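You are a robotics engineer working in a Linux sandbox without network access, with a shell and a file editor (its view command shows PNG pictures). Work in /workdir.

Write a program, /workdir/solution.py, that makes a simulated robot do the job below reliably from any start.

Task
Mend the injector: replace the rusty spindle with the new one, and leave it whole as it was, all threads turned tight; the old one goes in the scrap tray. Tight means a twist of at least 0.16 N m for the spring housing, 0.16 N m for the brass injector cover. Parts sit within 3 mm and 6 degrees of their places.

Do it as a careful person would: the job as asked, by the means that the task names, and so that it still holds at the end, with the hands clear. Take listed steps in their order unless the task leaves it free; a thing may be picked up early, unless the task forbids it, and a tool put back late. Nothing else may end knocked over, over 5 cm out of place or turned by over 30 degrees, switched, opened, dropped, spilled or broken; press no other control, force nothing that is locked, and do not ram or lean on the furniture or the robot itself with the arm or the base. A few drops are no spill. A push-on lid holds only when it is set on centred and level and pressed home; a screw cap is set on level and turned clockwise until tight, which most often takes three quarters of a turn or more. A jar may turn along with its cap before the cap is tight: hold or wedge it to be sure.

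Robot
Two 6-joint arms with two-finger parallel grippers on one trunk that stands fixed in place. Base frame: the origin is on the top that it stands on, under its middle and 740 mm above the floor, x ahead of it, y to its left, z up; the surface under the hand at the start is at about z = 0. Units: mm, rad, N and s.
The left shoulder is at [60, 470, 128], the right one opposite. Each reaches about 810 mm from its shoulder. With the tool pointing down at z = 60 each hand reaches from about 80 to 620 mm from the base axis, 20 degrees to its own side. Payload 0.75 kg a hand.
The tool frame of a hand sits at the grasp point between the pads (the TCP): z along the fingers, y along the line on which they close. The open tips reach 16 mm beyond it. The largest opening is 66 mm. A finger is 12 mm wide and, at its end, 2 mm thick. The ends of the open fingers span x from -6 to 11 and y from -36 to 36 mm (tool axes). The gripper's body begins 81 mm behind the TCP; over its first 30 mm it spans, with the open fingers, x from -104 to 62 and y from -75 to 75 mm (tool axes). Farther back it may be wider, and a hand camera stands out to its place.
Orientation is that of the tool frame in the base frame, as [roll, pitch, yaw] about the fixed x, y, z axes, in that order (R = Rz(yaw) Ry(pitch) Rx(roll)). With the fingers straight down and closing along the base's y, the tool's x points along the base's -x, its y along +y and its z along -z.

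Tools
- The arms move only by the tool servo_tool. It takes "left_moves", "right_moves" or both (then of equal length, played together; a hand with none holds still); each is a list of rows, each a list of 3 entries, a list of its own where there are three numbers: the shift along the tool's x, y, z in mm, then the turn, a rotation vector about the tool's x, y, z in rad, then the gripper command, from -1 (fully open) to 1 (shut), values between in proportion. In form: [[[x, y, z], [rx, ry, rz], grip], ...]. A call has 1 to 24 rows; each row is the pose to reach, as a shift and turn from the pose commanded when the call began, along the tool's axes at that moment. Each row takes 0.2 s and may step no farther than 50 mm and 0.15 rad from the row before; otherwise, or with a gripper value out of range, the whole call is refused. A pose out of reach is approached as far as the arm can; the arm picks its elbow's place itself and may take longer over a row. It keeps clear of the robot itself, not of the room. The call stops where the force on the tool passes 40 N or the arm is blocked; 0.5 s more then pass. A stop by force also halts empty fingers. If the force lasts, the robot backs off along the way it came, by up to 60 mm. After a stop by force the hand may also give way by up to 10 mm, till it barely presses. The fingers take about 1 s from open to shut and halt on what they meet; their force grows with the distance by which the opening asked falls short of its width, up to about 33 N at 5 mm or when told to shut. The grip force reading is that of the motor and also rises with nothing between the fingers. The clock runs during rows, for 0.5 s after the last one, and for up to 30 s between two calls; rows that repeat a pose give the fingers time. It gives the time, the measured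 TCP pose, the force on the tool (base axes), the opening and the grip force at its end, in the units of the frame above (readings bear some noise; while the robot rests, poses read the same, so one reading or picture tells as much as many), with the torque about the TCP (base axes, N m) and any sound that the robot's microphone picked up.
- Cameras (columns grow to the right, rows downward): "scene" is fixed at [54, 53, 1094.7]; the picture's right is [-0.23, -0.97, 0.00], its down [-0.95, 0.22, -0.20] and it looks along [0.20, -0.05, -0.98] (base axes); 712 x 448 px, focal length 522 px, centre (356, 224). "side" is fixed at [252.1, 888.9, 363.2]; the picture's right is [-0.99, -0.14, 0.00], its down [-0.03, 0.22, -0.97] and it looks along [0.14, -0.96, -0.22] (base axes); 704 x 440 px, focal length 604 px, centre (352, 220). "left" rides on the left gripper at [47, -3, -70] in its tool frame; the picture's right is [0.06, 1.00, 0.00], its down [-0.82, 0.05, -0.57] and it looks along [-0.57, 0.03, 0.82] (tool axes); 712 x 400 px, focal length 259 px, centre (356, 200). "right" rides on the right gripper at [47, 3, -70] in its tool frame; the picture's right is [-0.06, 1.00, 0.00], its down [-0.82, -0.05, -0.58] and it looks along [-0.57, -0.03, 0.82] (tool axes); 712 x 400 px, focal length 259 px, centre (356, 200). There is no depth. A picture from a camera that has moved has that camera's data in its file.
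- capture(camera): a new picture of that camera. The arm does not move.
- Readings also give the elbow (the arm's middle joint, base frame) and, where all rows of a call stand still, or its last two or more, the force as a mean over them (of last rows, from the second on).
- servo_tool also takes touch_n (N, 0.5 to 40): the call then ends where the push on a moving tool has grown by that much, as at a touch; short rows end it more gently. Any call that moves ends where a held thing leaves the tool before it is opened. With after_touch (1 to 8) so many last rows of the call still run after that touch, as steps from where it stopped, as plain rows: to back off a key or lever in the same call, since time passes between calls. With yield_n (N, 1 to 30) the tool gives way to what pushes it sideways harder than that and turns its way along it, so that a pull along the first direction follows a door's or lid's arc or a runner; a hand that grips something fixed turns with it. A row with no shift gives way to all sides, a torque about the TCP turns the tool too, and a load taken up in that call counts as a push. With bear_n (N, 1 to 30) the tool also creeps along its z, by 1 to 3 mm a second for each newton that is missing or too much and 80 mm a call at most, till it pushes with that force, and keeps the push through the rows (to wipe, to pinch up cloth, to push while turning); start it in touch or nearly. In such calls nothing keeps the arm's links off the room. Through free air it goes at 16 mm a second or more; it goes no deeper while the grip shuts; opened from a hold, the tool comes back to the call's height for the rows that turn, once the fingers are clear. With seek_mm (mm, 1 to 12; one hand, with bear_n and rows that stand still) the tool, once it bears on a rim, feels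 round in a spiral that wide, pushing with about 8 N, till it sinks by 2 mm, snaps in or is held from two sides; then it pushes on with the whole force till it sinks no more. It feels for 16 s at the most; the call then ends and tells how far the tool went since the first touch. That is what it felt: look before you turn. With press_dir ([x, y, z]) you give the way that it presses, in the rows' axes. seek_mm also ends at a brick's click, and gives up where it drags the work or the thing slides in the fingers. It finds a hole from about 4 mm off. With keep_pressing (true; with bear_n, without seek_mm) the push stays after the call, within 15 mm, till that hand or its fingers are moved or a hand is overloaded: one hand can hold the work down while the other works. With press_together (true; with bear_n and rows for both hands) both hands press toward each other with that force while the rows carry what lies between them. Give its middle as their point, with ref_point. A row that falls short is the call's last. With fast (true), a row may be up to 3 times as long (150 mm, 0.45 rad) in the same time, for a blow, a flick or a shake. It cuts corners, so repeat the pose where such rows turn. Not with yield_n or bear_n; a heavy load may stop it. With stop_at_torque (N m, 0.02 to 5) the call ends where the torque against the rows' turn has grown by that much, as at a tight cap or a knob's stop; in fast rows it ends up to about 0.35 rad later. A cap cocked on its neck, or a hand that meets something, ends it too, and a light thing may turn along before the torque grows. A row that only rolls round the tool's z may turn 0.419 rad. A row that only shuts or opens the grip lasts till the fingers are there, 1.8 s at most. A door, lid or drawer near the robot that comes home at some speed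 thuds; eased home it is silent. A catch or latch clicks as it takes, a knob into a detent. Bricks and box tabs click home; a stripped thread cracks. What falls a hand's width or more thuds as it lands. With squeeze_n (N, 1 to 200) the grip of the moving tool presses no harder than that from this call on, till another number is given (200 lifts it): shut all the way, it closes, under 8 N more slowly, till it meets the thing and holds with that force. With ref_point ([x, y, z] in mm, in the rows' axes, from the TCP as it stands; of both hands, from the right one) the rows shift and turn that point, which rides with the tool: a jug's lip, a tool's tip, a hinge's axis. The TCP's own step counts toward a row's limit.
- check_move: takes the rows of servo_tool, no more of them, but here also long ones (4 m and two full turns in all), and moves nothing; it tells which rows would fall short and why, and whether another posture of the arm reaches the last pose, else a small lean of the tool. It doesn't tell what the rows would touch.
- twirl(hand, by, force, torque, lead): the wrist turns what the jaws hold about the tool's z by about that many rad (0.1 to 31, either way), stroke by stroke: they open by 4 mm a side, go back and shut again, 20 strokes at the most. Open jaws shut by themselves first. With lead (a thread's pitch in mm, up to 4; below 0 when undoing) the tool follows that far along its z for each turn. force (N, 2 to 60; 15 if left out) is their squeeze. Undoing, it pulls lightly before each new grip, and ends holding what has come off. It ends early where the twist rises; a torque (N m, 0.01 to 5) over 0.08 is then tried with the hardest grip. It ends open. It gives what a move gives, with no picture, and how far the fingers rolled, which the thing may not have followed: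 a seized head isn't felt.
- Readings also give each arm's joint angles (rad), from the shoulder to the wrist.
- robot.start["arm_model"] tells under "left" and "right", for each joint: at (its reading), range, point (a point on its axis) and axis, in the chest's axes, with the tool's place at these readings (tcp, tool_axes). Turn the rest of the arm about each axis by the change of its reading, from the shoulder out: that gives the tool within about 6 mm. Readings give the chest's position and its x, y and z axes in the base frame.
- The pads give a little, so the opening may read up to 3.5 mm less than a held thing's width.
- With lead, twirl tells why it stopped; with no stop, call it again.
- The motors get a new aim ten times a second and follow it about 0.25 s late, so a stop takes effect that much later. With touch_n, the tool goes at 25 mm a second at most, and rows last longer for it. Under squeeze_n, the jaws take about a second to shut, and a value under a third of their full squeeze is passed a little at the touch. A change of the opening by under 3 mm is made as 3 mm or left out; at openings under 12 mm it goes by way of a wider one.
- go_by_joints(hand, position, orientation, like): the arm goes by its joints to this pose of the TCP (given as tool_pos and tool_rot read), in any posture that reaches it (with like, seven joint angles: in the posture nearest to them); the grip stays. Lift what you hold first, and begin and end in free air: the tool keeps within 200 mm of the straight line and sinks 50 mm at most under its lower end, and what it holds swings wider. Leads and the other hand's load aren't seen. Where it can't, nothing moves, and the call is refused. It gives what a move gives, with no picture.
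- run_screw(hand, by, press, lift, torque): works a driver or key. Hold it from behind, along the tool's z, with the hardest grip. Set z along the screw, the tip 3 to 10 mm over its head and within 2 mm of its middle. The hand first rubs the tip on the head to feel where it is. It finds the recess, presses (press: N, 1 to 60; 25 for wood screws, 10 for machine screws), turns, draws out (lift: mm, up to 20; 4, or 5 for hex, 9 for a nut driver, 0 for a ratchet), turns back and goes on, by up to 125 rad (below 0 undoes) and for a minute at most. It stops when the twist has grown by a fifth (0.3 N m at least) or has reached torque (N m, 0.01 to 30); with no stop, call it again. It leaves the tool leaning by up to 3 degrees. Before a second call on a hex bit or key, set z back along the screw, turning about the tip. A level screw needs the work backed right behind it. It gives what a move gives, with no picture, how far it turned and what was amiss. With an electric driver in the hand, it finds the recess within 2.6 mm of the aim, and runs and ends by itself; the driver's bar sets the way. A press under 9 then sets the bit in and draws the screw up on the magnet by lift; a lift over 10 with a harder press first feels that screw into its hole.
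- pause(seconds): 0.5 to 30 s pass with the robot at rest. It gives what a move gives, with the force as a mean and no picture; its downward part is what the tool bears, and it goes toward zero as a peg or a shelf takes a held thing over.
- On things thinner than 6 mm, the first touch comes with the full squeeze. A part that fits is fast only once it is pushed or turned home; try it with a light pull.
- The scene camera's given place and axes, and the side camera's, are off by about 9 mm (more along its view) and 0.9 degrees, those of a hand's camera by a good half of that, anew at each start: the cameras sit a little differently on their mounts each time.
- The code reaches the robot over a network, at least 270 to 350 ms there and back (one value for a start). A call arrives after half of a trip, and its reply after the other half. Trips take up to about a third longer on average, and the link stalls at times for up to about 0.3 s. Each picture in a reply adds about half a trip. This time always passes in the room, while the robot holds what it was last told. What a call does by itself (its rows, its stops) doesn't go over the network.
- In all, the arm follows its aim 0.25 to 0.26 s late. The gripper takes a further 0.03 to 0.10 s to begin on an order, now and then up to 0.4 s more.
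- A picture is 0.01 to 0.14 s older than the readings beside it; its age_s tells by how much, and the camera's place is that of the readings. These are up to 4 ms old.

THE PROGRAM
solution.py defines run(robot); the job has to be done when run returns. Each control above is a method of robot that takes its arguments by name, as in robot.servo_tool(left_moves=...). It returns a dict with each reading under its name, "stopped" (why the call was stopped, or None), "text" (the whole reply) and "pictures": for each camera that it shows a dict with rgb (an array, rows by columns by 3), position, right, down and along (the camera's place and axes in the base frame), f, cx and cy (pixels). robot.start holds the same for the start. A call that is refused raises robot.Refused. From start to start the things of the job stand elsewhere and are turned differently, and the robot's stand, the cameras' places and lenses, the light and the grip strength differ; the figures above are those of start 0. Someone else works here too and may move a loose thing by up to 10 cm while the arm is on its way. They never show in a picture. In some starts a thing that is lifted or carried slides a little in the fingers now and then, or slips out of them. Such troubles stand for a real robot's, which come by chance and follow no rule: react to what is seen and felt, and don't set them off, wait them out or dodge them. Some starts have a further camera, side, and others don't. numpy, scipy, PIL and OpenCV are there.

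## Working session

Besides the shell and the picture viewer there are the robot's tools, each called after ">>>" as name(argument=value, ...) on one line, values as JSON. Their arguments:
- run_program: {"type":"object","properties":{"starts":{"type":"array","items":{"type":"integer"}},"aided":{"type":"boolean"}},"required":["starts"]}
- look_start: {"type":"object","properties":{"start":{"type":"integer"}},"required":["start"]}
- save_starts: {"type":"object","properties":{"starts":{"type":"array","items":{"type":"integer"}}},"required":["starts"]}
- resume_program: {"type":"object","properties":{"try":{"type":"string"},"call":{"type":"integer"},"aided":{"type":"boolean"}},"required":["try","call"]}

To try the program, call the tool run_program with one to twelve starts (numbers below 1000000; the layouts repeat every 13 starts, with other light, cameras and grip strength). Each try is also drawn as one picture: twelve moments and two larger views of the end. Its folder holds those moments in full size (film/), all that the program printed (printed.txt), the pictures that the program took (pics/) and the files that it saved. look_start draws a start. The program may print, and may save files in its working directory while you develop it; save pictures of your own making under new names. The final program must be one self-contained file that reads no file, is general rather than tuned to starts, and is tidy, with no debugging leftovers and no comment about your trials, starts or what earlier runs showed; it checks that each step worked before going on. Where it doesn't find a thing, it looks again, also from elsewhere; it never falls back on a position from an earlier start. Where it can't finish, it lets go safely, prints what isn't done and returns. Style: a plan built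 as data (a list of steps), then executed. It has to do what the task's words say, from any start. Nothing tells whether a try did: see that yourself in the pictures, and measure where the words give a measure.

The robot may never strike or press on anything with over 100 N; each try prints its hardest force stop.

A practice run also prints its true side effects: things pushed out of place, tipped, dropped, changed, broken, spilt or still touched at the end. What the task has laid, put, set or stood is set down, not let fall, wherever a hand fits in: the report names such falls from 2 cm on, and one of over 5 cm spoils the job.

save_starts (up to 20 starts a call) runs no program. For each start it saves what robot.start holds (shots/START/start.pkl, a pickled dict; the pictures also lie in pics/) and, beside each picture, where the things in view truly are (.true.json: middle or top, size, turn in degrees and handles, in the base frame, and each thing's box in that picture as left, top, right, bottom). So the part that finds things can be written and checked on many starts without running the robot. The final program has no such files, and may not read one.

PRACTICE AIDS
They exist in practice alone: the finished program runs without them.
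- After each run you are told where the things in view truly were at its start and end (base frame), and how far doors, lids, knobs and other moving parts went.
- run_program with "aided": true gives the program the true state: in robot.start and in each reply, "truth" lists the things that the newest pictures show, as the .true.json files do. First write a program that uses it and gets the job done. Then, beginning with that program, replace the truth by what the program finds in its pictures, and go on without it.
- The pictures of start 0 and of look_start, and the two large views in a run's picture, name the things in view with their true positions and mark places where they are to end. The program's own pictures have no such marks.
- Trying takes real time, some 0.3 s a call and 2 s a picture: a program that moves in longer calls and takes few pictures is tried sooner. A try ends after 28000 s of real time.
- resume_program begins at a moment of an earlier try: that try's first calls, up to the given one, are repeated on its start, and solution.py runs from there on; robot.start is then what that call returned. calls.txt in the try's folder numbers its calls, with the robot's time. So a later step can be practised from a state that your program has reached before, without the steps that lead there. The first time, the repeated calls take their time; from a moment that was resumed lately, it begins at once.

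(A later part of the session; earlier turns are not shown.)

```bash
cd /workdir/runs; grep -v "^   \[view" 017_start2/log.txt | cut -c1-220
```

```text
== survey the bench 0 0.00
calibrate 55 3152 0.22 [ -0.07  -7.3    6.86  39.75 -32.29   4.42   6.88  11.77   1.14  -5.25  -2.8    8.48   3.56   1.07   0.     0.  ]
search leaflet [(array([-261.,  276.,  133.]), 0.57, 0.34), (array([459., 181., 133.]), 0.57, 0.55), (array([441., 290., 134.]), 0.87, 0.84)]
search scrap tray [(array([225.,  -3.,  15.]), 0.61, 0.58), (array([241., -17.,  14.]), 0.89, 0.85), (array([241., -17.,  15.]), 0.88, 0.85)]
search brass injector cover [(array([ 500., -167.,  115.]), 0.25, 0.24), (array([147., 203., 114.]), 0.76, 0.74), (array([147., 203., 114.]), 0.76, 0.74)]
search injector [(array([147., 202.,  47.]), 0.75, 0.73), (array([147., 202.,  47.]), 0.75, 0.73), (array([147., 202.,  47.]), 0.76, 0.73)]
search spindle block [(array([119.,  36.,  16.]), 0.47, 0.45), (array([120., -31.,  16.]), 0.47, 0.45), (array([120.,   2.,  16.]), 0.85, 0.81)]
calibrate 180 9780 0.31 [ -0.01  -6.05   6.3   39.92 -31.56   4.47   7.71  11.08   1.14  -5.06  -2.48   8.45   2.95   2.58   0.     0.  ]
refit leaflet [440.63 290.     0.92] [-0.27  0.23 -0.24] 0.88 1245
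refit scrap tray [240.62 -16.74   1.98] [-0.39  0.59  1.49] 0.87 1768
refit brass injector cover [147.22 202.71  74.72] [-0.08  0.01  0.25] 0.73 2955
refit injector [147.2  202.59   0.86] [-0.16  0.28  0.72] 0.70 3295
refit spindle block [119.5    2.47   1.13] [-0.15  0.17  0.23] 0.84 1440
search new spindle [(array([-92., 417.,   9.]), 0.33, 0.31), (array([-74., 415.,  11.]), 0.35, 0.33), (array([117., 125.,  38.]), 0.68, 0.68)]
== find the new spindle 0 90.80
refit new spindle [116.8  125.26   0.42] [-0.09  0.1  -0.08] 0.75 855
== unscrew the cover and set it aside 0 140.70
refit brass injector cover [147.2  202.67  74.56] [-0.01 -0.04 -0.16] 0.76 677
refit brass injector cover [147.26 202.29  74.44] [ 0.05 -0.38 -0.12] 0.81 226
refit brass injector cover [147.47 202.57  74.27] [ 0.21  0.28 -0.17] 0.73 207
closed brass injector cover 47.50 | true [  0.   0. 114.] tilt 0
stroke 2.99 None 0.07 [148.16 202.99 138.73]
closed brass injector cover 46.90 | true [  0.   0. 115.] tilt 0
stroke 5.98 None 0.07 [148.06 202.8  138.62]
closed brass injector cover 47.30 | true [  0.   0. 116.] tilt 0
stroke 8.98 None -0.02 [147.66 202.88 138.93]
closed brass injector cover 47.50 | true [  0.   0. 116.] tilt 0
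stroke 11.97 None 0.01 [149.16 203.04 138.41]
closed brass injector cover 46.70 | true [  0.   0. 117.] tilt 0
stroke 14.96 None 0.03 [147.76 203.   138.8 ]
closed brass injector cover 47.50 | true [  0.   0. 118.] tilt 0
stroke 17.95 None 0.04 [148.47 203.22 139.21]
closed brass injector cover 47.30 | true [  0.   0. 119.] tilt 0
stroke 20.94 None 0.04 [147.86 201.7  139.12]
   ~moved 252.00 brass injector cover [140.0, 199.0, 119.0] -> [139.0, 198.0, 136.0] 2 tool [147.74 200.78 156.21]
pull [-0.12 -0.92 17.09]
measure brass injector cover [ 0.23 -0.08 60.41] [-0.25 -0.64 -0.  ] [0.73, 0.74] 149
measure brass injector cover [ 0.19  0.06 60.5 ] [-0.2  0.1 -0. ] [0.74, 0.74] 148
measure brass injector cover [ 0.14  0.13 60.41] [-0.01 -0.1   0.  ] [0.7, 0.71] 148
down brass injector cover [ 0.45  0.29 -0.53] | true [131.  59.  40.] tilt 0
refit brass injector cover [277.14 262.91  -0.06] [-0.6   0.26 -0.06] 0.70 225
== unscrew the spring housing and set it aside 0 276.90
refit spring housing [146.92 202.61  84.45] [-0.28  0.01  0.45] 0.73 690
refit spring housing [147.22 202.84  84.38] [ 0.31  0.24 -0.08] 0.73 229
refit spring housing [147.51 202.77  84.33] [ 0.29 -0.07 -0.05] 0.76 214
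closed spring housing 35.10 | true [  0.   0. 116.] tilt 0
stroke 2.99 None 0.05 [147.81 203.02 135.56]
closed spring housing 35.00 | true [  0.   0. 117.] tilt 0
stroke 5.97 None 0.01 [148.12 203.23 135.96]
closed spring housing 35.10 | true [  0.   0. 118.] tilt 0
stroke 8.96 None 0.09 [147.92 203.02 136.14]
closed spring housing 35.10 | true [  0.   0. 118.] tilt 0
stroke 11.94 None 0.05 [147.82 203.02 135.94]
closed spring housing 34.80 | true [  0.   0. 119.] tilt 0
stroke 14.92 None 0.08 [148.81 203.29 136.  ]
closed spring housing 35.10 | true [  0.   0. 120.] tilt 0
stroke 17.91 None 0.00 [148.11 203.09 135.88]
closed spring housing 35.10 | true [  0.   0. 121.] tilt 0
stroke 20.90 None 0.05 [148.51 202.39 136.09]
   ~moved 398.40 spring housing [140.0, 199.0, 121.0] -> [138.0, 199.0, 138.0] 1 tool [147.29 202.09 153.47]
pull [-1.21 -0.3  17.38]
measure spring housing [ 0.5   0.04 47.26] [-0.4  -0.88 -0.  ] [0.79, 0.71] 130
measure spring housing [ 0.66 -0.06 47.33] [0.27 0.15 0.  ] [0.75, 0.75] 129
measure spring housing [ 0.64 -0.11 47.3 ] [-0.01 -0.04  0.  ] [0.85, 0.85] 130
down spring housing [-0.72 -0.03  0.27] | true [128. -52.  32.] tilt 0
refit spring housing [275.25 152.31  -0.04] [-1.21 -0.2  -0.04] 0.75 230
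== set the collar aside 0 425.10
refit bronze spring collar [147.03 202.88 130.68] [-0.17  0.28  0.68] 0.83 465
  way left (7.5, np.float64(0.0), np.float64(9.28626712058422)) [-1.26 -0.21  2.06 -0.04  1.32  0.05]
refit bronze spring collar [147.25 202.56 130.57] [ 0.22 -0.31 -0.11] 0.90 155
refit bronze spring collar [147.4  202.53 130.44] [ 0.15 -0.04 -0.13] 0.89 155
closed bronze spring collar 19.40 | true [  0.   0. 136.] tilt 0
measure bronze spring collar [ 3.91 -0.09 17.75] [-0.8   0.37  0.  ] [0.9, 0.91] 102
bias bronze spring collar [ 0.14 -0.01 -0.25] [ 0.4   0.02 -0.11]
measure bronze spring collar [ 3.95 -0.08 17.79] [ 0.29  0.68 -0.  ] [0.9, 0.9] 102
measure bronze spring collar [ 3.93 -0.23 17.93] [ 0.79  0.01 -0.  ] [0.9, 0.9] 103
measure bronze spring collar [ 3.99 -0.34 17.67] [ 0.68 -0.19 -0.  ] [0.88, 0.88] 103
down bronze spring collar [ 0.76 -0.98 -0.4 ] | true [102. 158.   6.] tilt 0
refit bronze spring collar [247.39 361.36   0.01] [-0.53 -0.27  0.01] 0.91 155
== set the spring aside 0 528.20
refit blue pressure spring [147.04 202.65 105.15] [-0.15  0.06  0.15] 0.85 555
  way left (12.5, np.float64(0.0), np.float64(7.775506973874427)) [-1.26 -0.18  2.11 -0.04  1.24  0.05]
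refit blue pressure spring [147.07 202.45 105.09] [ 0.03 -0.21 -0.06] 0.84 185
refit blue pressure spring [147.4  202.49 105.  ] [ 0.33  0.04 -0.09] 0.78 185
closed blue pressure spring 18.20 | true [  0.   0. 118.] tilt 0
measure blue pressure spring [ 2.18 -0.13 23.8 ] [-0.28 -0.34  0.  ] [0.72, 0.69] 101
bias blue pressure spring [-0.41  0.02  0.73] [-0.18  0.46  0.84]
measure blue pressure spring [ 2.93  0.09 29.68] [-0.43  0.36  0.  ] [0.81, 0.81] 142
measure blue pressure spring [ 2.56 -0.05 31.42] [ 0.7  -0.57 -0.  ] [0.84, 0.84] 136
measure blue pressure spring [ 2.64 -0.08 31.4 ] [0.16 0.28 0.  ] [0.84, 0.84] 135
down blue pressure spring [ 1.33 -2.77  7.46] | true [ 218. -216.   20.] tilt 1
   ~moved 596.20 blue pressure spring [358.0, -16.0, 21.0] -> [358.0, -17.0, 13.0] 0 tool [370.67 -12.45  41.58]
refit blue pressure spring [368.34 -11.75   0.  ] [-0.09 -1.77  0.  ] 0.91 196
== lay the rusty spindle in the scrap tray 0 599.60
  way left (54, np.float64(0.75), np.float64(7.571925504682793)) [-1.01  0.26  1.77 -0.37  1.82 -0.45]
refit rusty spindle [147.09 203.18  64.99] [-0.1   0.59  0.99] 0.87 784
  way left (54, np.float64(0.75), np.float64(7.467755625229438)) [-1.01  0.25  1.77 -0.37  1.82 -0.45]
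refit rusty spindle [147.46 203.09  64.97] [ 0.37 -0.09 -0.02] 0.85 253
refit rusty spindle [147.44 203.    64.91] [-0.02 -0.09 -0.06] 0.87 253
closed rusty spindle 8.70 | true [  0.   0. 102.] tilt 0
measure rusty spindle [-33.35  -0.52  49.7 ] [ 0.4  -0.18 -0.  ] [0.75, 0.62] 76
bias rusty spindle [ 0.53 -0.02 -0.89] [ 0.59  0.43 -0.86]
measure rusty spindle [-33.59  -0.64  50.07] [0.14 0.06 0.  ] [0.78, 0.78] 77
refit scrap tray [240.62 -17.79   1.33] [-0.   -1.05 -0.65] 0.85 270
measure rusty spindle [-34.19  -0.38  50.41] [-0.4  -0.29 -0.  ] [0.68, 0.68] 76
measure rusty spindle [-34.25  -0.26  50.18] [-0.14 -0.15 -0.  ] [0.66, 0.66] 75
down rusty spindle [ 0.08 -1.35  0.29] | true [  90. -224.   20.] tilt 69
   ~moved 705.00 rusty spindle [230.0, -24.0, 19.0] -> [228.0, -15.0, 14.0] 98 tool [245.62  -1.87  36.46]
search rusty spindle [(array([243., -15.,  16.]), 0.38, 0.37), (array([237., -11.,  14.]), 0.69, 0.67), (array([237., -11.,  14.]), 0.69, 0.67)]
== fit the new spindle 0 730.60
  way left (54, np.float64(-0.3), np.float64(5.980883382193305)) [-1.28  0.    2.17 -0.35  0.81  1.01]
refit new spindle [117.29 125.21   0.79] [ 0.48 -0.05  0.37] 0.83 738
  way left (54, np.float64(-0.3), np.float64(6.0090938485738254)) [-1.28  0.    2.17 -0.35  0.81  1.01]
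refit new spindle [117.24 125.02   0.74] [-0.05 -0.19 -0.05] 0.84 264
refit new spindle [117.22 125.49   0.71] [-0.02  0.47 -0.04] 0.85 230
closed new spindle 8.60 | true [-31. -77.  38.] tilt 0
measure new spindle [21.41  0.21 64.12] [-0.32  1.06  0.  ] [0.84, 0.84] 133
bias new spindle [-0.33  0.03  0.82] [ 1.5  -0.53  1.58]
measure new spindle [21.45 -0.17 62.92] [ 0.28 -0.69 -0.  ] [0.79, 0.79] 207
measure new spindle [21.38 -0.19 63.09] [0.09 0.02 0.  ] [0.77, 0.77] 206
measure new spindle [21.39 -0.07 63.14] [-0.1   0.01  0.  ] [0.79, 0.8] 206
aligned new spindle [ 0.2   0.5  33.58] | true [ -1.  -1. 134.] tilt 1
  want 90.00 [ 0.45 -0.03 92.39]
  want 80.00 [ 0.42  0.34 80.27]
  want 70.00 [ 0.09  0.44 70.69]
  want 61.00 [ 0.22 -1.07 64.31]
measure new spindle [24.21 -0.49 61.44] [ 0.35  2.89 -0.  ] [0.81, 0.81] 165
inserted new spindle [0.65 2.13 1.07] [-0.01 -0.04  1.  ] | true [  0.  -1. 102.] tilt 2
refit new spindle [147.   202.66  64.93] [-0.2   0.07  0.93] 0.81 783
== fit the spring 0 832.60
  way left (12.5, np.float64(-0.15), np.float64(7.542249994630152)) [-1.    0.78  1.04 -0.05  1.19  0.05]
refit blue pressure spring [368.18 -11.77   0.77] [-0.16 -0.02  0.77] 0.89 591
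  way left (12.5, np.float64(-0.15), np.float64(7.250995773360913)) [-1.    0.78  1.04 -0.05  1.19  0.05]
refit blue pressure spring [368.19 -11.55   0.65] [ 0.01  0.22 -0.12] 0.84 197
refit blue pressure spring [368.26 -11.5    0.39] [ 0.08  0.05 -0.26] 0.78 197
closed blue pressure spring 18.20 | true [ 217. -218.   13.] tilt 0
measure blue pressure spring [ 4.08  0.02 23.77] [-0.23 -0.98  0.  ] [0.8, 0.72] 115
bias blue pressure spring [-0.48  0.04  0.89] [-0.83 -0.79  0.74]
measure blue pressure spring [ 4.46 -0.03 23.04] [ 0.08 -0.1   0.  ] [0.76, 0.76] 115
measure blue pressure spring [ 4.67 -0.05 24.15] [0.33 0.   0.  ] [0.82, 0.82] 118
measure blue pressure spring [ 4.76 -0.06 24.04] [ 0.07  0.03 -0.  ] [0.82, 0.82] 118
aligned blue pressure spring [ 0.11 -0.45 37.81] | true [  0.  -1. 156.] tilt 1
  want 135.00 [  0.03   0.07 135.95]
  want 125.00 [ -0.62  -0.13 126.18]
  want 115.00 [ -0.37  -1.17 115.8 ]
  want 102.00 [ -0.2   -1.14 104.25]
measure blue pressure spring [ 5.36  0.12 25.65] [ 0.19 10.16  0.  ] [0.64, 0.63] 84
inserted blue pressure spring [-0.11 -0.73 -2.43] [ 0.05 -0.17  0.98] | true [ -1.  -1. 118.] tilt 1
refit blue pressure spring [146.52 201.34 105.29] [-0.68 -1.26  0.29] 0.79 558
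== fit the collar 0 937.80
  way left (7.5, np.float64(0.0), np.float64(8.675504976551611)) [-0.52 -0.16  2.53 -0.04  0.8  -0.  ]
refit bronze spring collar [247.31 361.46   0.55] [-0.08  0.1   0.54] 0.86 465
  way left (7.5, np.float64(0.0), np.float64(8.426850698237011)) [-0.52 -0.16  2.53 -0.04  0.81 -0.  ]
refit bronze spring collar [247.59 361.63   0.51] [ 0.28  0.17 -0.04] 0.90 155
refit bronze spring collar [247.66 361.49   0.4 ] [ 0.07 -0.14 -0.11] 0.88 155
closed bronze spring collar 19.40 | true [102. 157.   6.] tilt 0
measure bronze spring collar [ 1.7  -0.26 17.64] [ 0.54  0.05 -0.  ] [0.88, 0.88] 102
bias bronze spring collar [ 0.05 -0.   -0.08] [-0.72 -0.43 -0.48]
measure bronze spring collar [ 1.45 -0.25 18.28] [-0.17  0.22  0.  ] [0.9, 0.9] 104
measure bronze spring collar [ 1.4  -0.21 18.37] [-0.28  0.06 -0.  ] [0.87, 0.87] 104
measure bronze spring collar [ 1.53 -0.12 18.26] [-0.24  0.31  0.  ] [0.84, 0.84] 105
aligned bronze spring collar [ 0.47 -0.2  12.4 ] | true [  0.  -1. 148.] tilt 2
  want 135.00 [ -0.42   0.58 133.78]
  want 127.00 [ -0.38  -0.04 130.24]
measure bronze spring collar [ 1.47 -0.13 18.49] [-0.26  1.17  0.  ] [0.86, 0.86] 104
inserted bronze spring collar [-0.38 -0.11  0.01] [-0.   -0.02  1.  ] | true [ -1.  -1. 136.] tilt 1
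refit bronze spring collar [146.71 202.39 130.9 ] [-0.49 -0.2   0.9 ] 0.81 465
== fit the spring housing 0 1038.30
  way left (47, np.float64(0.0), np.float64(2.9584536523028615)) [-0.98  0.24  1.88 -0.04  1.05  0.07]
refit spring housing [274.87 152.53   0.86] [-0.38  0.22  0.9 ] 0.68 688
  way left (47, np.float64(0.0), np.float64(2.9560957402476067)) [-0.98  0.23  1.88 -0.04  1.06  0.07]
refit spring housing [275.22 152.44   0.67] [ 0.35 -0.09 -0.19] 0.78 230
refit spring housing [275.26 152.52   0.4 ] [ 0.04  0.08 -0.27] 0.75 209
closed spring housing 35.00 | true [127. -51.  32.] tilt 0
measure spring housing [-0.54 -0.19 48.83] [ 0.04 -0.64  0.  ] [0.83, 0.83] 136
bias spring housing [ 0.23 -0.02 -0.41] [ 0.27 -0.42 -0.37]
measure spring housing [-0.91 -0.18 49.19] [-0.   -0.25 -0.  ] [0.79, 0.79] 136
measure spring housing [-0.95 -0.15 49.13] [-0.04 -0.04  0.  ] [0.79, 0.79] 136
measure spring housing [-1.05 -0.18 49.16] [ 0.05 -0.07 -0.  ] [0.78, 0.78] 136
aligned spring housing [-0.03 -0.16 55.42] | true [ -1.   0. 177.] tilt 0
  want 137.00 [ -0.08   1.96 137.16]
  want 127.00 [ -0.36   1.4  126.95]
  want 117.00 [ -0.03   1.59 117.27]
  want 107.00 [  0.07   1.77 106.98]
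  want 97.00 [-0.01  2.59 97.63]
  want 86.00 [ 0.51  0.36 88.18]
measure spring housing [-1.33 -0.27 49.06] [ 0.17 -0.09  0.  ] [0.77, 0.77] 135
inserted spring housing [ 0.5   0.06 -0.71] [-0.    0.01  1.  ] | true [  0.   0. 121.] tilt 0
refit spring housing [147.04 202.67  88.88] [-0.16  0.08 -0.12] 0.73 690
== tighten the spring housing 0 1145.50
refit spring housing [146.99 202.85  89.16] [-0.05  0.18  0.28] 0.72 690
refit spring housing [147.18 202.6   89.04] [ 0.19 -0.25 -0.13] 0.73 230
refit spring housing [147.58 202.57  88.9 ] [ 0.41 -0.03 -0.13] 0.74 212
closed spring housing 34.80 | true [  0.   0. 121.] tilt 0
stroke 2.99 None -0.07 [148.52 203.45 135.86]
closed spring housing 35.30 | true [  0.   0. 120.] tilt 0
stroke 5.98 None -0.08 [148.3  203.41 134.88]
closed spring housing 34.80 | true [  0.   0. 119.] tilt 0
stroke 8.96 None -0.07 [148.7  203.42 134.38]
closed spring housing 35.00 | true [  0.   0. 119.] tilt 0
stroke 11.95 None -0.08 [148.29 203.52 133.77]
closed spring housing 35.10 | true [  0.   0. 118.] tilt 0
stroke 14.93 None -0.06 [148.59 203.74 133.47]
closed spring housing 34.80 | true [  0.   0. 117.] tilt 0
stroke 17.91 None -0.06 [148.19 203.23 133.46]
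closed spring housing 35.10 | true [  0.   0. 116.] tilt 0
   ~reply 1255.00 stopped in row 7 (left hand): the torque grew by the amount asked; the commanded pose is now the measured one ['stopped in row 7 (left hand): the torque grew by the amount asked; the commanded pose is n
stroke 18.64 stopped in row 7 (left hand): the torque grew by the amount asked; the commanded pose is now the measured one 0.17 [146.5  203.43 133.6 ]
snug -0.78 0.01 0.03
snug -0.78 0.02 -0.04
snug -0.78 0.02 -0.16
snug -0.78 0.03 -0.25
snug -0.77 0.03 -0.30
snug -0.77 0.04 -0.32
snug -0.77 0.04 -0.30
snug -0.76 0.04 -0.32
snug -0.75 0.04 -0.30
snug -0.74 0.03 -0.33
snug -0.74 0.04 -0.31
snug -0.73 0.04 -0.35
refit spring housing [146.98 202.73  84.34] [-0.22  0.13  0.34] 0.74 690
== fit the cover 0 1296.20
  way left (61, np.float64(0.0), np.float64(3.3768141082675145)) [-0.76 -0.03  2.18 -0.04  1.02  0.02]
refit brass injector cover [276.69 262.72   0.08] [-0.45 -0.19  0.14] 0.71 677
  way left (61, np.float64(0.0), np.float64(3.376190673128752)) [-0.76 -0.03  2.18 -0.04  1.02  0.02]
refit brass injector cover [277.33 262.75  -0.06] [ 0.64  0.03 -0.14] 0.80 226
refit brass injector cover [277.55 262.66  -0.13] [ 0.22 -0.09 -0.07] 0.68 206
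closed brass injector cover 47.10 | true [130.  58.  40.] tilt 0
measure brass injector cover [-0.04  0.13 63.3 ] [-0.44 -0.01  0.  ] [0.68, 0.69] 154
bias brass injector cover [ 0.04 -0.   -0.07] [-0.1  -0.67 -0.12]
measure brass injector cover [-0.01 -0.12 63.38] [ 0.18 -0.05 -0.  ] [0.74, 0.74] 153
measure brass injector cover [ 0.04  0.01 63.36] [-0.13  0.14 -0.  ] [0.69, 0.69] 152
measure brass injector cover [ 0.01  0.04 63.36] [ 0.01 -0.05  0.  ] [0.71, 0.71] 153
aligned brass injector cover [ 0.29 -0.07 71.54] | true [  0.   0. 191.] tilt 0
  want 144.00 [  0.21   0.88 142.72]
  want 134.00 [  0.09   1.07 134.35]
  want 124.00 [  0.12   0.43 122.58]
  want 114.00 [ -0.23   1.07 111.56]
  want 104.00 [ -0.06   1.1  101.9 ]
  want 94.00 [ 0.03  0.82 92.78]
  want 84.00 [-0.13  0.64 84.25]
  want 76.00 [ 0.29 -0.11 78.09]
measure brass injector cover [ 0.42  0.26 63.1 ] [-0.03  0.06 -0.  ] [0.74, 0.74] 153
inserted brass injector cover [ 0.4   0.34 -0.66] [-0. -0.  1.] | true [  0.   0. 119.] tilt 0
refit brass injector cover [147.19 202.59  79.21] [-0.01 -0.01  0.21] 0.75 676
== tighten the cover 0 1399.00
refit brass injector cover [147.14 202.67  79.23] [-0.05  0.09  0.02] 0.74 677
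refit brass injector cover [147.39 202.15  79.12] [ 0.25 -0.52 -0.11] 0.79 226
refit brass injector cover [147.3  202.3   78.96] [-0.09  0.15 -0.16] 0.70 206
closed brass injector cover 46.90 | true [  0.   0. 119.] tilt 0
stroke 2.99 None -0.09 [148.34 203.57 140.11]
closed brass injector cover 47.10 | true [  0.   0. 118.] tilt 0
stroke 5.97 None -0.04 [149.63 203.85 139.06]
closed brass injector cover 46.50 | true [  0.   0. 117.] tilt 0
stroke 8.97 None -0.02 [149.23 203.79 138.4 ]
closed brass injector cover 47.30 | true [  0.   0. 117.] tilt 0
stroke 11.95 None -0.06 [148.62 203.63 138.23]
closed brass injector cover 47.10 | true [  0.   0. 116.] tilt 0
stroke 14.94 None -0.06 [149.23 203.58 138.2 ]
closed brass injector cover 46.70 | true [  0.   0. 115.] tilt 0
stroke 17.93 None -0.04 [148.93 203.77 137.9 ]
closed brass injector cover 47.50 | true [  0.   0. 114.] tilt 0
   ~reply 1510.40 stopped in row 7 (left hand): the torque grew by the amount asked; the commanded pose is now the measured one ['stopped in row 7 (left hand): the torque grew by the amount asked; the commanded pose is n
stroke 18.68 stopped in row 7 (left hand): the torque grew by the amount asked; the commanded pose is now the measured one 0.32 [146.44 203.58 137.92]
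snug -0.75 0.01 0.27
snug -0.75 0.02 0.18
snug -0.75 0.03 0.06
snug -0.75 0.03 -0.11
snug -0.75 0.04 -0.20
snug -0.75 0.05 -0.24
snug -0.75 0.05 -0.31
snug -0.73 0.04 -0.29
snug -0.73 0.04 -0.30
snug -0.72 0.04 -0.33
snug -0.72 0.05 -0.33
snug -0.71 0.05 -0.30
snug -0.71 0.05 -0.30
snug -0.70 0.05 -0.35
refit brass injector cover [147.19 202.62  74.72] [-0.01  0.02  0.72] 0.78 677
== withdraw the hand 0 1554.60
!! The injector is mended.
end 1564.30 1300.70
```

```bash
cd /workdir/runs; grep -v "^   \[view" 017_start10/log.txt | cut -c1-200 | grep -v "^stroke\|^closed\|^refit" | head -70; echo; grep -v "^   \[view" 017_start9/log.txt | cut -c1-200 | grep  "^==\|^down\|^aligned\|^inserted\|~\|!!\|way\|bias"; grep -n "59[0-9]\.\|58[0-9]\." 017_start2/calls.txt
```

```text
== survey the bench 0 0.00
calibrate 55 3522 0.21 [  0.    -7.61  11.29 -21.56   6.65  39.65  -1.9    6.59   1.63  -2.5    0.58   4.5    0.05   1.21   0.     0.  ]
search leaflet [(array([544., -27., 133.]), 0.5, 0.48), (array([536.,  71., 132.]), 0.57, 0.54), (array([524., 182., 133.]), 0.86, 0.82)]
search scrap tray [(array([256.,  -8.,  14.]), 0.59, 0.57), (array([273., -24.,  14.]), 0.88, 0.85), (array([273., -23.,  14.]), 0.88, 0.85)]
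search brass injector cover [(array([ 521., -257.,  114.]), 0.27, 0.26), (array([183., 198., 115.]), 0.76, 0.73), (array([183., 198., 115.]), 0.76, 0.73)]
search injector [(array([184., 198.,  47.]), 0.69, 0.68), (array([184., 198.,  47.]), 0.69, 0.68), (array([184., 198.,  47.]), 0.69, 0.68)]
search spindle block [(array([153.,  32.,  15.]), 0.44, 0.42), (array([152., -34.,  16.]), 0.44, 0.42), (array([152.,  -1.,  16.]), 0.87, 0.83)]
calibrate 190 10425 0.32 [  0.01  -6.94  11.65 -20.83   6.37  39.26  -1.09   6.7    1.61  -2.56   0.77   4.54  -1.47   1.09   0.     0.  ]
search new spindle [(array([-107.,  419.,   11.]), 0.35, 0.33), (array([-72., 416.,  10.]), 0.4, 0.37), (array([178., 274.,  38.]), 0.72, 0.71)]
== find the new spindle 0 91.30
== unscrew the cover and set it aside 0 134.30
   ~moved 238.50 brass injector cover [190.0, 200.0, 119.0] -> [189.0, 201.0, 134.0] 1 tool [183.63 198.41 149.87]
pull [-0.02  0.54 14.86]
measure brass injector cover [-0.64  0.56 57.12] [-0.15  0.02  0.  ] [0.7, 0.7] 142
measure brass injector cover [-0.83  0.67 57.22] [-0.21 -0.04  0.  ] [0.68, 0.68] 143
measure brass injector cover [-0.71  0.85 57.1 ] [-0.21  0.02 -0.  ] [0.7, 0.7] 143
down brass injector cover [-0.71 -0.47 -0.98] | true [149. -59.  40.] tilt 0
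== unscrew the spring housing and set it aside 0 266.80
   ~moved 375.70 spring housing [190.0, 200.0, 121.0] -> [189.0, 201.0, 135.0] 1 tool [183.13 199.44 144.98]
pull [-0.83  1.03 14.68]
measure spring housing [-0.12  0.5  42.4 ] [ 0.1  -0.26  0.  ] [0.79, 0.79] 119
measure spring housing [-0.05  0.38 42.25] [ 0.11 -0.02 -0.  ] [0.76, 0.76] 119
measure spring housing [ 0.01  0.39 42.15] [-0.02 -0.01  0.  ] [0.77, 0.77] 119
down spring housing [ 0.31  0.79 -0.45] | true [139.  61.  32.] tilt 0
== set the collar aside 0 400.60
  way left (7.5, np.float64(0.0), np.float64(8.839403684855373)) [-1.14 -0.15  2.    0.02  1.28 -0.14]
measure bronze spring collar [ 1.79  0.59 17.41] [-0.25  0.11 -0.  ] [0.89, 0.89] 107
bias bronze spring collar [-0.06  0.    0.11] [-1.05  0.96 -0.45]
measure bronze spring collar [ 2.04  0.68 17.04] [-0.31  0.35 -0.  ] [0.84, 0.84] 106
!! Trouble in the step 'set the collar aside': the hand has no room to place the bronze spring collar
== set the collar aside 1 479.50
!! Trouble in the step 'set the collar aside': the hand has no room to place the bronze spring collar
== set the collar aside 2 479.50
!! Trouble in the step 'set the collar aside': the hand has no room to place the bronze spring collar
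== set the collar aside 3 479.50
!! Trouble in the step 'set the collar aside': the hand has no room to place the bronze spring collar
== set the collar aside 4 479.50
!! Trouble in the step 'set the collar aside': the hand has no room to place the bronze spring collar
== set the collar aside 5 479.50
!! Trouble in the step 'set the collar aside': the hand has no room to place the bronze spring collar
!! Not done: set the collar aside; set the spring aside; lay the rusty spindle in the scrap tray; fit the new spindle; fit the spring; fit the collar; fit the spring housing; tighten the spring housin
end 479.50 804.71

== survey the bench 0 0.00
== find the new spindle 0 86.90
== unscrew the cover and set it aside 0 126.50
   ~moved 243.60 brass injector cover [241.0, 200.0, 119.0] -> [240.0, 201.0, 134.0] 1 tool [247.43 201.88 154.43]
down brass injector cover [-0.66  0.06 -0.33] | true [ 49. 130.  40.] tilt 0
== unscrew the spring housing and set it aside 0 268.20
   ~moved 375.30 spring housing [240.0, 200.0, 121.0] -> [239.0, 201.0, 137.0] 1 tool [247.14 202.71 146.24]
down spring housing [-0.18 -0.34 -0.23] | true [-131.   31.   32.] tilt 0
== set the collar aside 0 399.90
  way left (7.5, np.float64(0.0), np.float64(8.200349966037605)) [-0.96 -0.06  1.91 -0.02  1.33  0.08]
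bias bronze spring collar [-0.66  0.03  1.27] [-1.36  1.35  0.87]
down bronze spring collar [ 1.32 -1.89 -0.21] | true [-39. 128.   6.] tilt 0
== set the spring aside 0 504.80
  way left (12.5, np.float64(0.0), np.float64(6.614736173492306)) [-0.95 -0.04  1.96 -0.02  1.26  0.08]
bias blue pressure spring [-0.24  0.01  0.45] [-1.12  0.76 -0.04]
down blue pressure spring [-0.84 -0.   -1.24] | true [ 29. 210.  13.] tilt 0
== lay the rusty spindle in the scrap tray 0 571.70
  way left (54, np.float64(0.44999999999999996), np.float64(6.469262769157194)) [-0.98  0.26  1.62  0.02  1.73  0.06]
  way left (54, np.float64(0.44999999999999996), np.float64(6.448250632657574)) [-0.98  0.26  1.63  0.02  1.73  0.06]
bias rusty spindle [ 1.4  -0.07 -2.65] [ 1.27 -0.08 -3.43]
down rusty spindle [-0.85  1.98 -3.68] | true [  89. -213.   19.] tilt 71
   ~moved 665.80 rusty spindle [329.0, -13.0, 19.0] -> [324.0, -7.0, 14.0] 98 tool [342.5    8.    33.34]
== fit the new spindle 0 693.40
  way left (54, np.float64(-0.15), np.float64(3.1928245203475325)) [-1.33  0.28  1.75 -0.14  1.03  0.82]
  way left (54, np.float64(-0.15), np.float64(3.1735259222236207)) [-1.33  0.28  1.75 -0.14  1.03  0.82]
bias new spindle [-0.43  0.02  1.01] [-1.15  1.16  0.69]
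aligned new spindle [-0.2   0.18 32.53] | true [  0.   0. 132.] tilt 0
inserted new spindle [-0.11  0.58  2.21] [ 0.01 -0.02  1.  ] | true [  0.  -1. 102.] tilt 2
== fit the spring 0 796.00
  way left (12.5, np.float64(0.0), np.float64(5.865412379346948)) [-0.26 -0.16  2.5  -0.01  0.83 -0.01]
  way left (12.5, np.float64(0.0), np.float64(5.609888516247434)) [-0.26 -0.16  2.5  -0.01  0.83 -0.01]
bias blue pressure spring [-0.92  0.05  1.76] [-1.33  0.93  1.52]
aligned blue pressure spring [-0.14 -0.11 35.87] | true [  0.   0. 154.] tilt 0
inserted blue pressure spring [ 0.38 -0.93  0.66] [-0.01 -0.01  1.  ] | true [  0.  -1. 118.] tilt 1
== fit the collar 0 887.50
  way left (7.5, np.float64(0.0), np.float64(7.4928674367725865)) [-0.75 -0.21  2.57 -0.02  0.81  0.03]
  way left (7.5, np.float64(0.0), np.float64(7.34506248873977)) [-0.75 -0.21  2.57 -0.02  0.81  0.03]
bias bronze spring collar [-0.29  0.01  0.54] [-0.35  1.69  0.47]
aligned bronze spring collar [ 0.48  0.08 10.91] | true [  0.   0. 146.] tilt 1
inserted bronze spring collar [ 1.09 -2.4  -0.34] [ 0. -0.  1.] | true [  0.  -2. 136.] tilt 1
== fit the spring housing 0 972.90
  way left (47, np.float64(0.0), np.float64(3.2826873481084307)) [-1.33 -0.18  2.4  -0.02  0.95 -0.03]
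  way left (47, np.float64(0.0), np.float64(3.293513292792023)) [-1.33 -0.18  2.4  -0.02  0.95 -0.03]
bias spring housing [-0.12  0.    0.22] [-1.84  1.59 -0.75]
aligned spring housing [-0.12  0.32 53.97] | true [ -1.   1. 175.] tilt 0
inserted spring housing [ 0.97 -0.59 -0.07] [-0.01  0.    1.  ] | true [  0.   0. 121.] tilt 0
== tighten the spring housing 0 1071.40
   ~reply 1177.60 stopped in row 7 (left hand): the torque grew by the amount asked; the commanded pose is now the measured one ['stopped in row 7 (left hand): the torque grew by the amount asked; the
== fit the cover 0 1222.20
  way left (61, np.float64(0.0), np.float64(2.224785516816506)) [-0.52 -0.11  2.28 -0.02  1.01 -0.01]
  way left (61, np.float64(0.0), np.float64(2.224696133297972)) [-0.52 -0.12  2.28 -0.02  1.01 -0.01]
bias brass injector cover [-0.56  0.03  1.1 ] [0.37 0.68 1.56]
aligned brass injector cover [ 0.19 -0.5  71.59] | true [  0.   0. 190.] tilt 1
inserted brass injector cover [ 0.58 -0.15  0.42] [-0.01 -0.01  1.  ] | true [  0.   0. 119.] tilt 0
== tighten the cover 0 1329.50
   ~reply 1446.70 stopped in row 14 (left hand): the torque grew by the amount asked; the commanded pose is now the measured one ['stopped in row 14 (left hand): the torque grew by the amount asked; t
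== withdraw the hand 0 1486.30
!! The injector is mended.
230:230 581.0 s servo_tool
231:231 581.6 s capture
232:232 585.0 s servo_tool
233:233 585.6 s capture
234:234 587.4 s servo_tool
235:235 588.9 s servo_tool
236:236 590.3 s servo_tool
237:237 593.0 s servo_tool
238:238 594.5 s servo_tool
239:239 596.2 s servo_tool
240:240 599.6 s servo_tool
```

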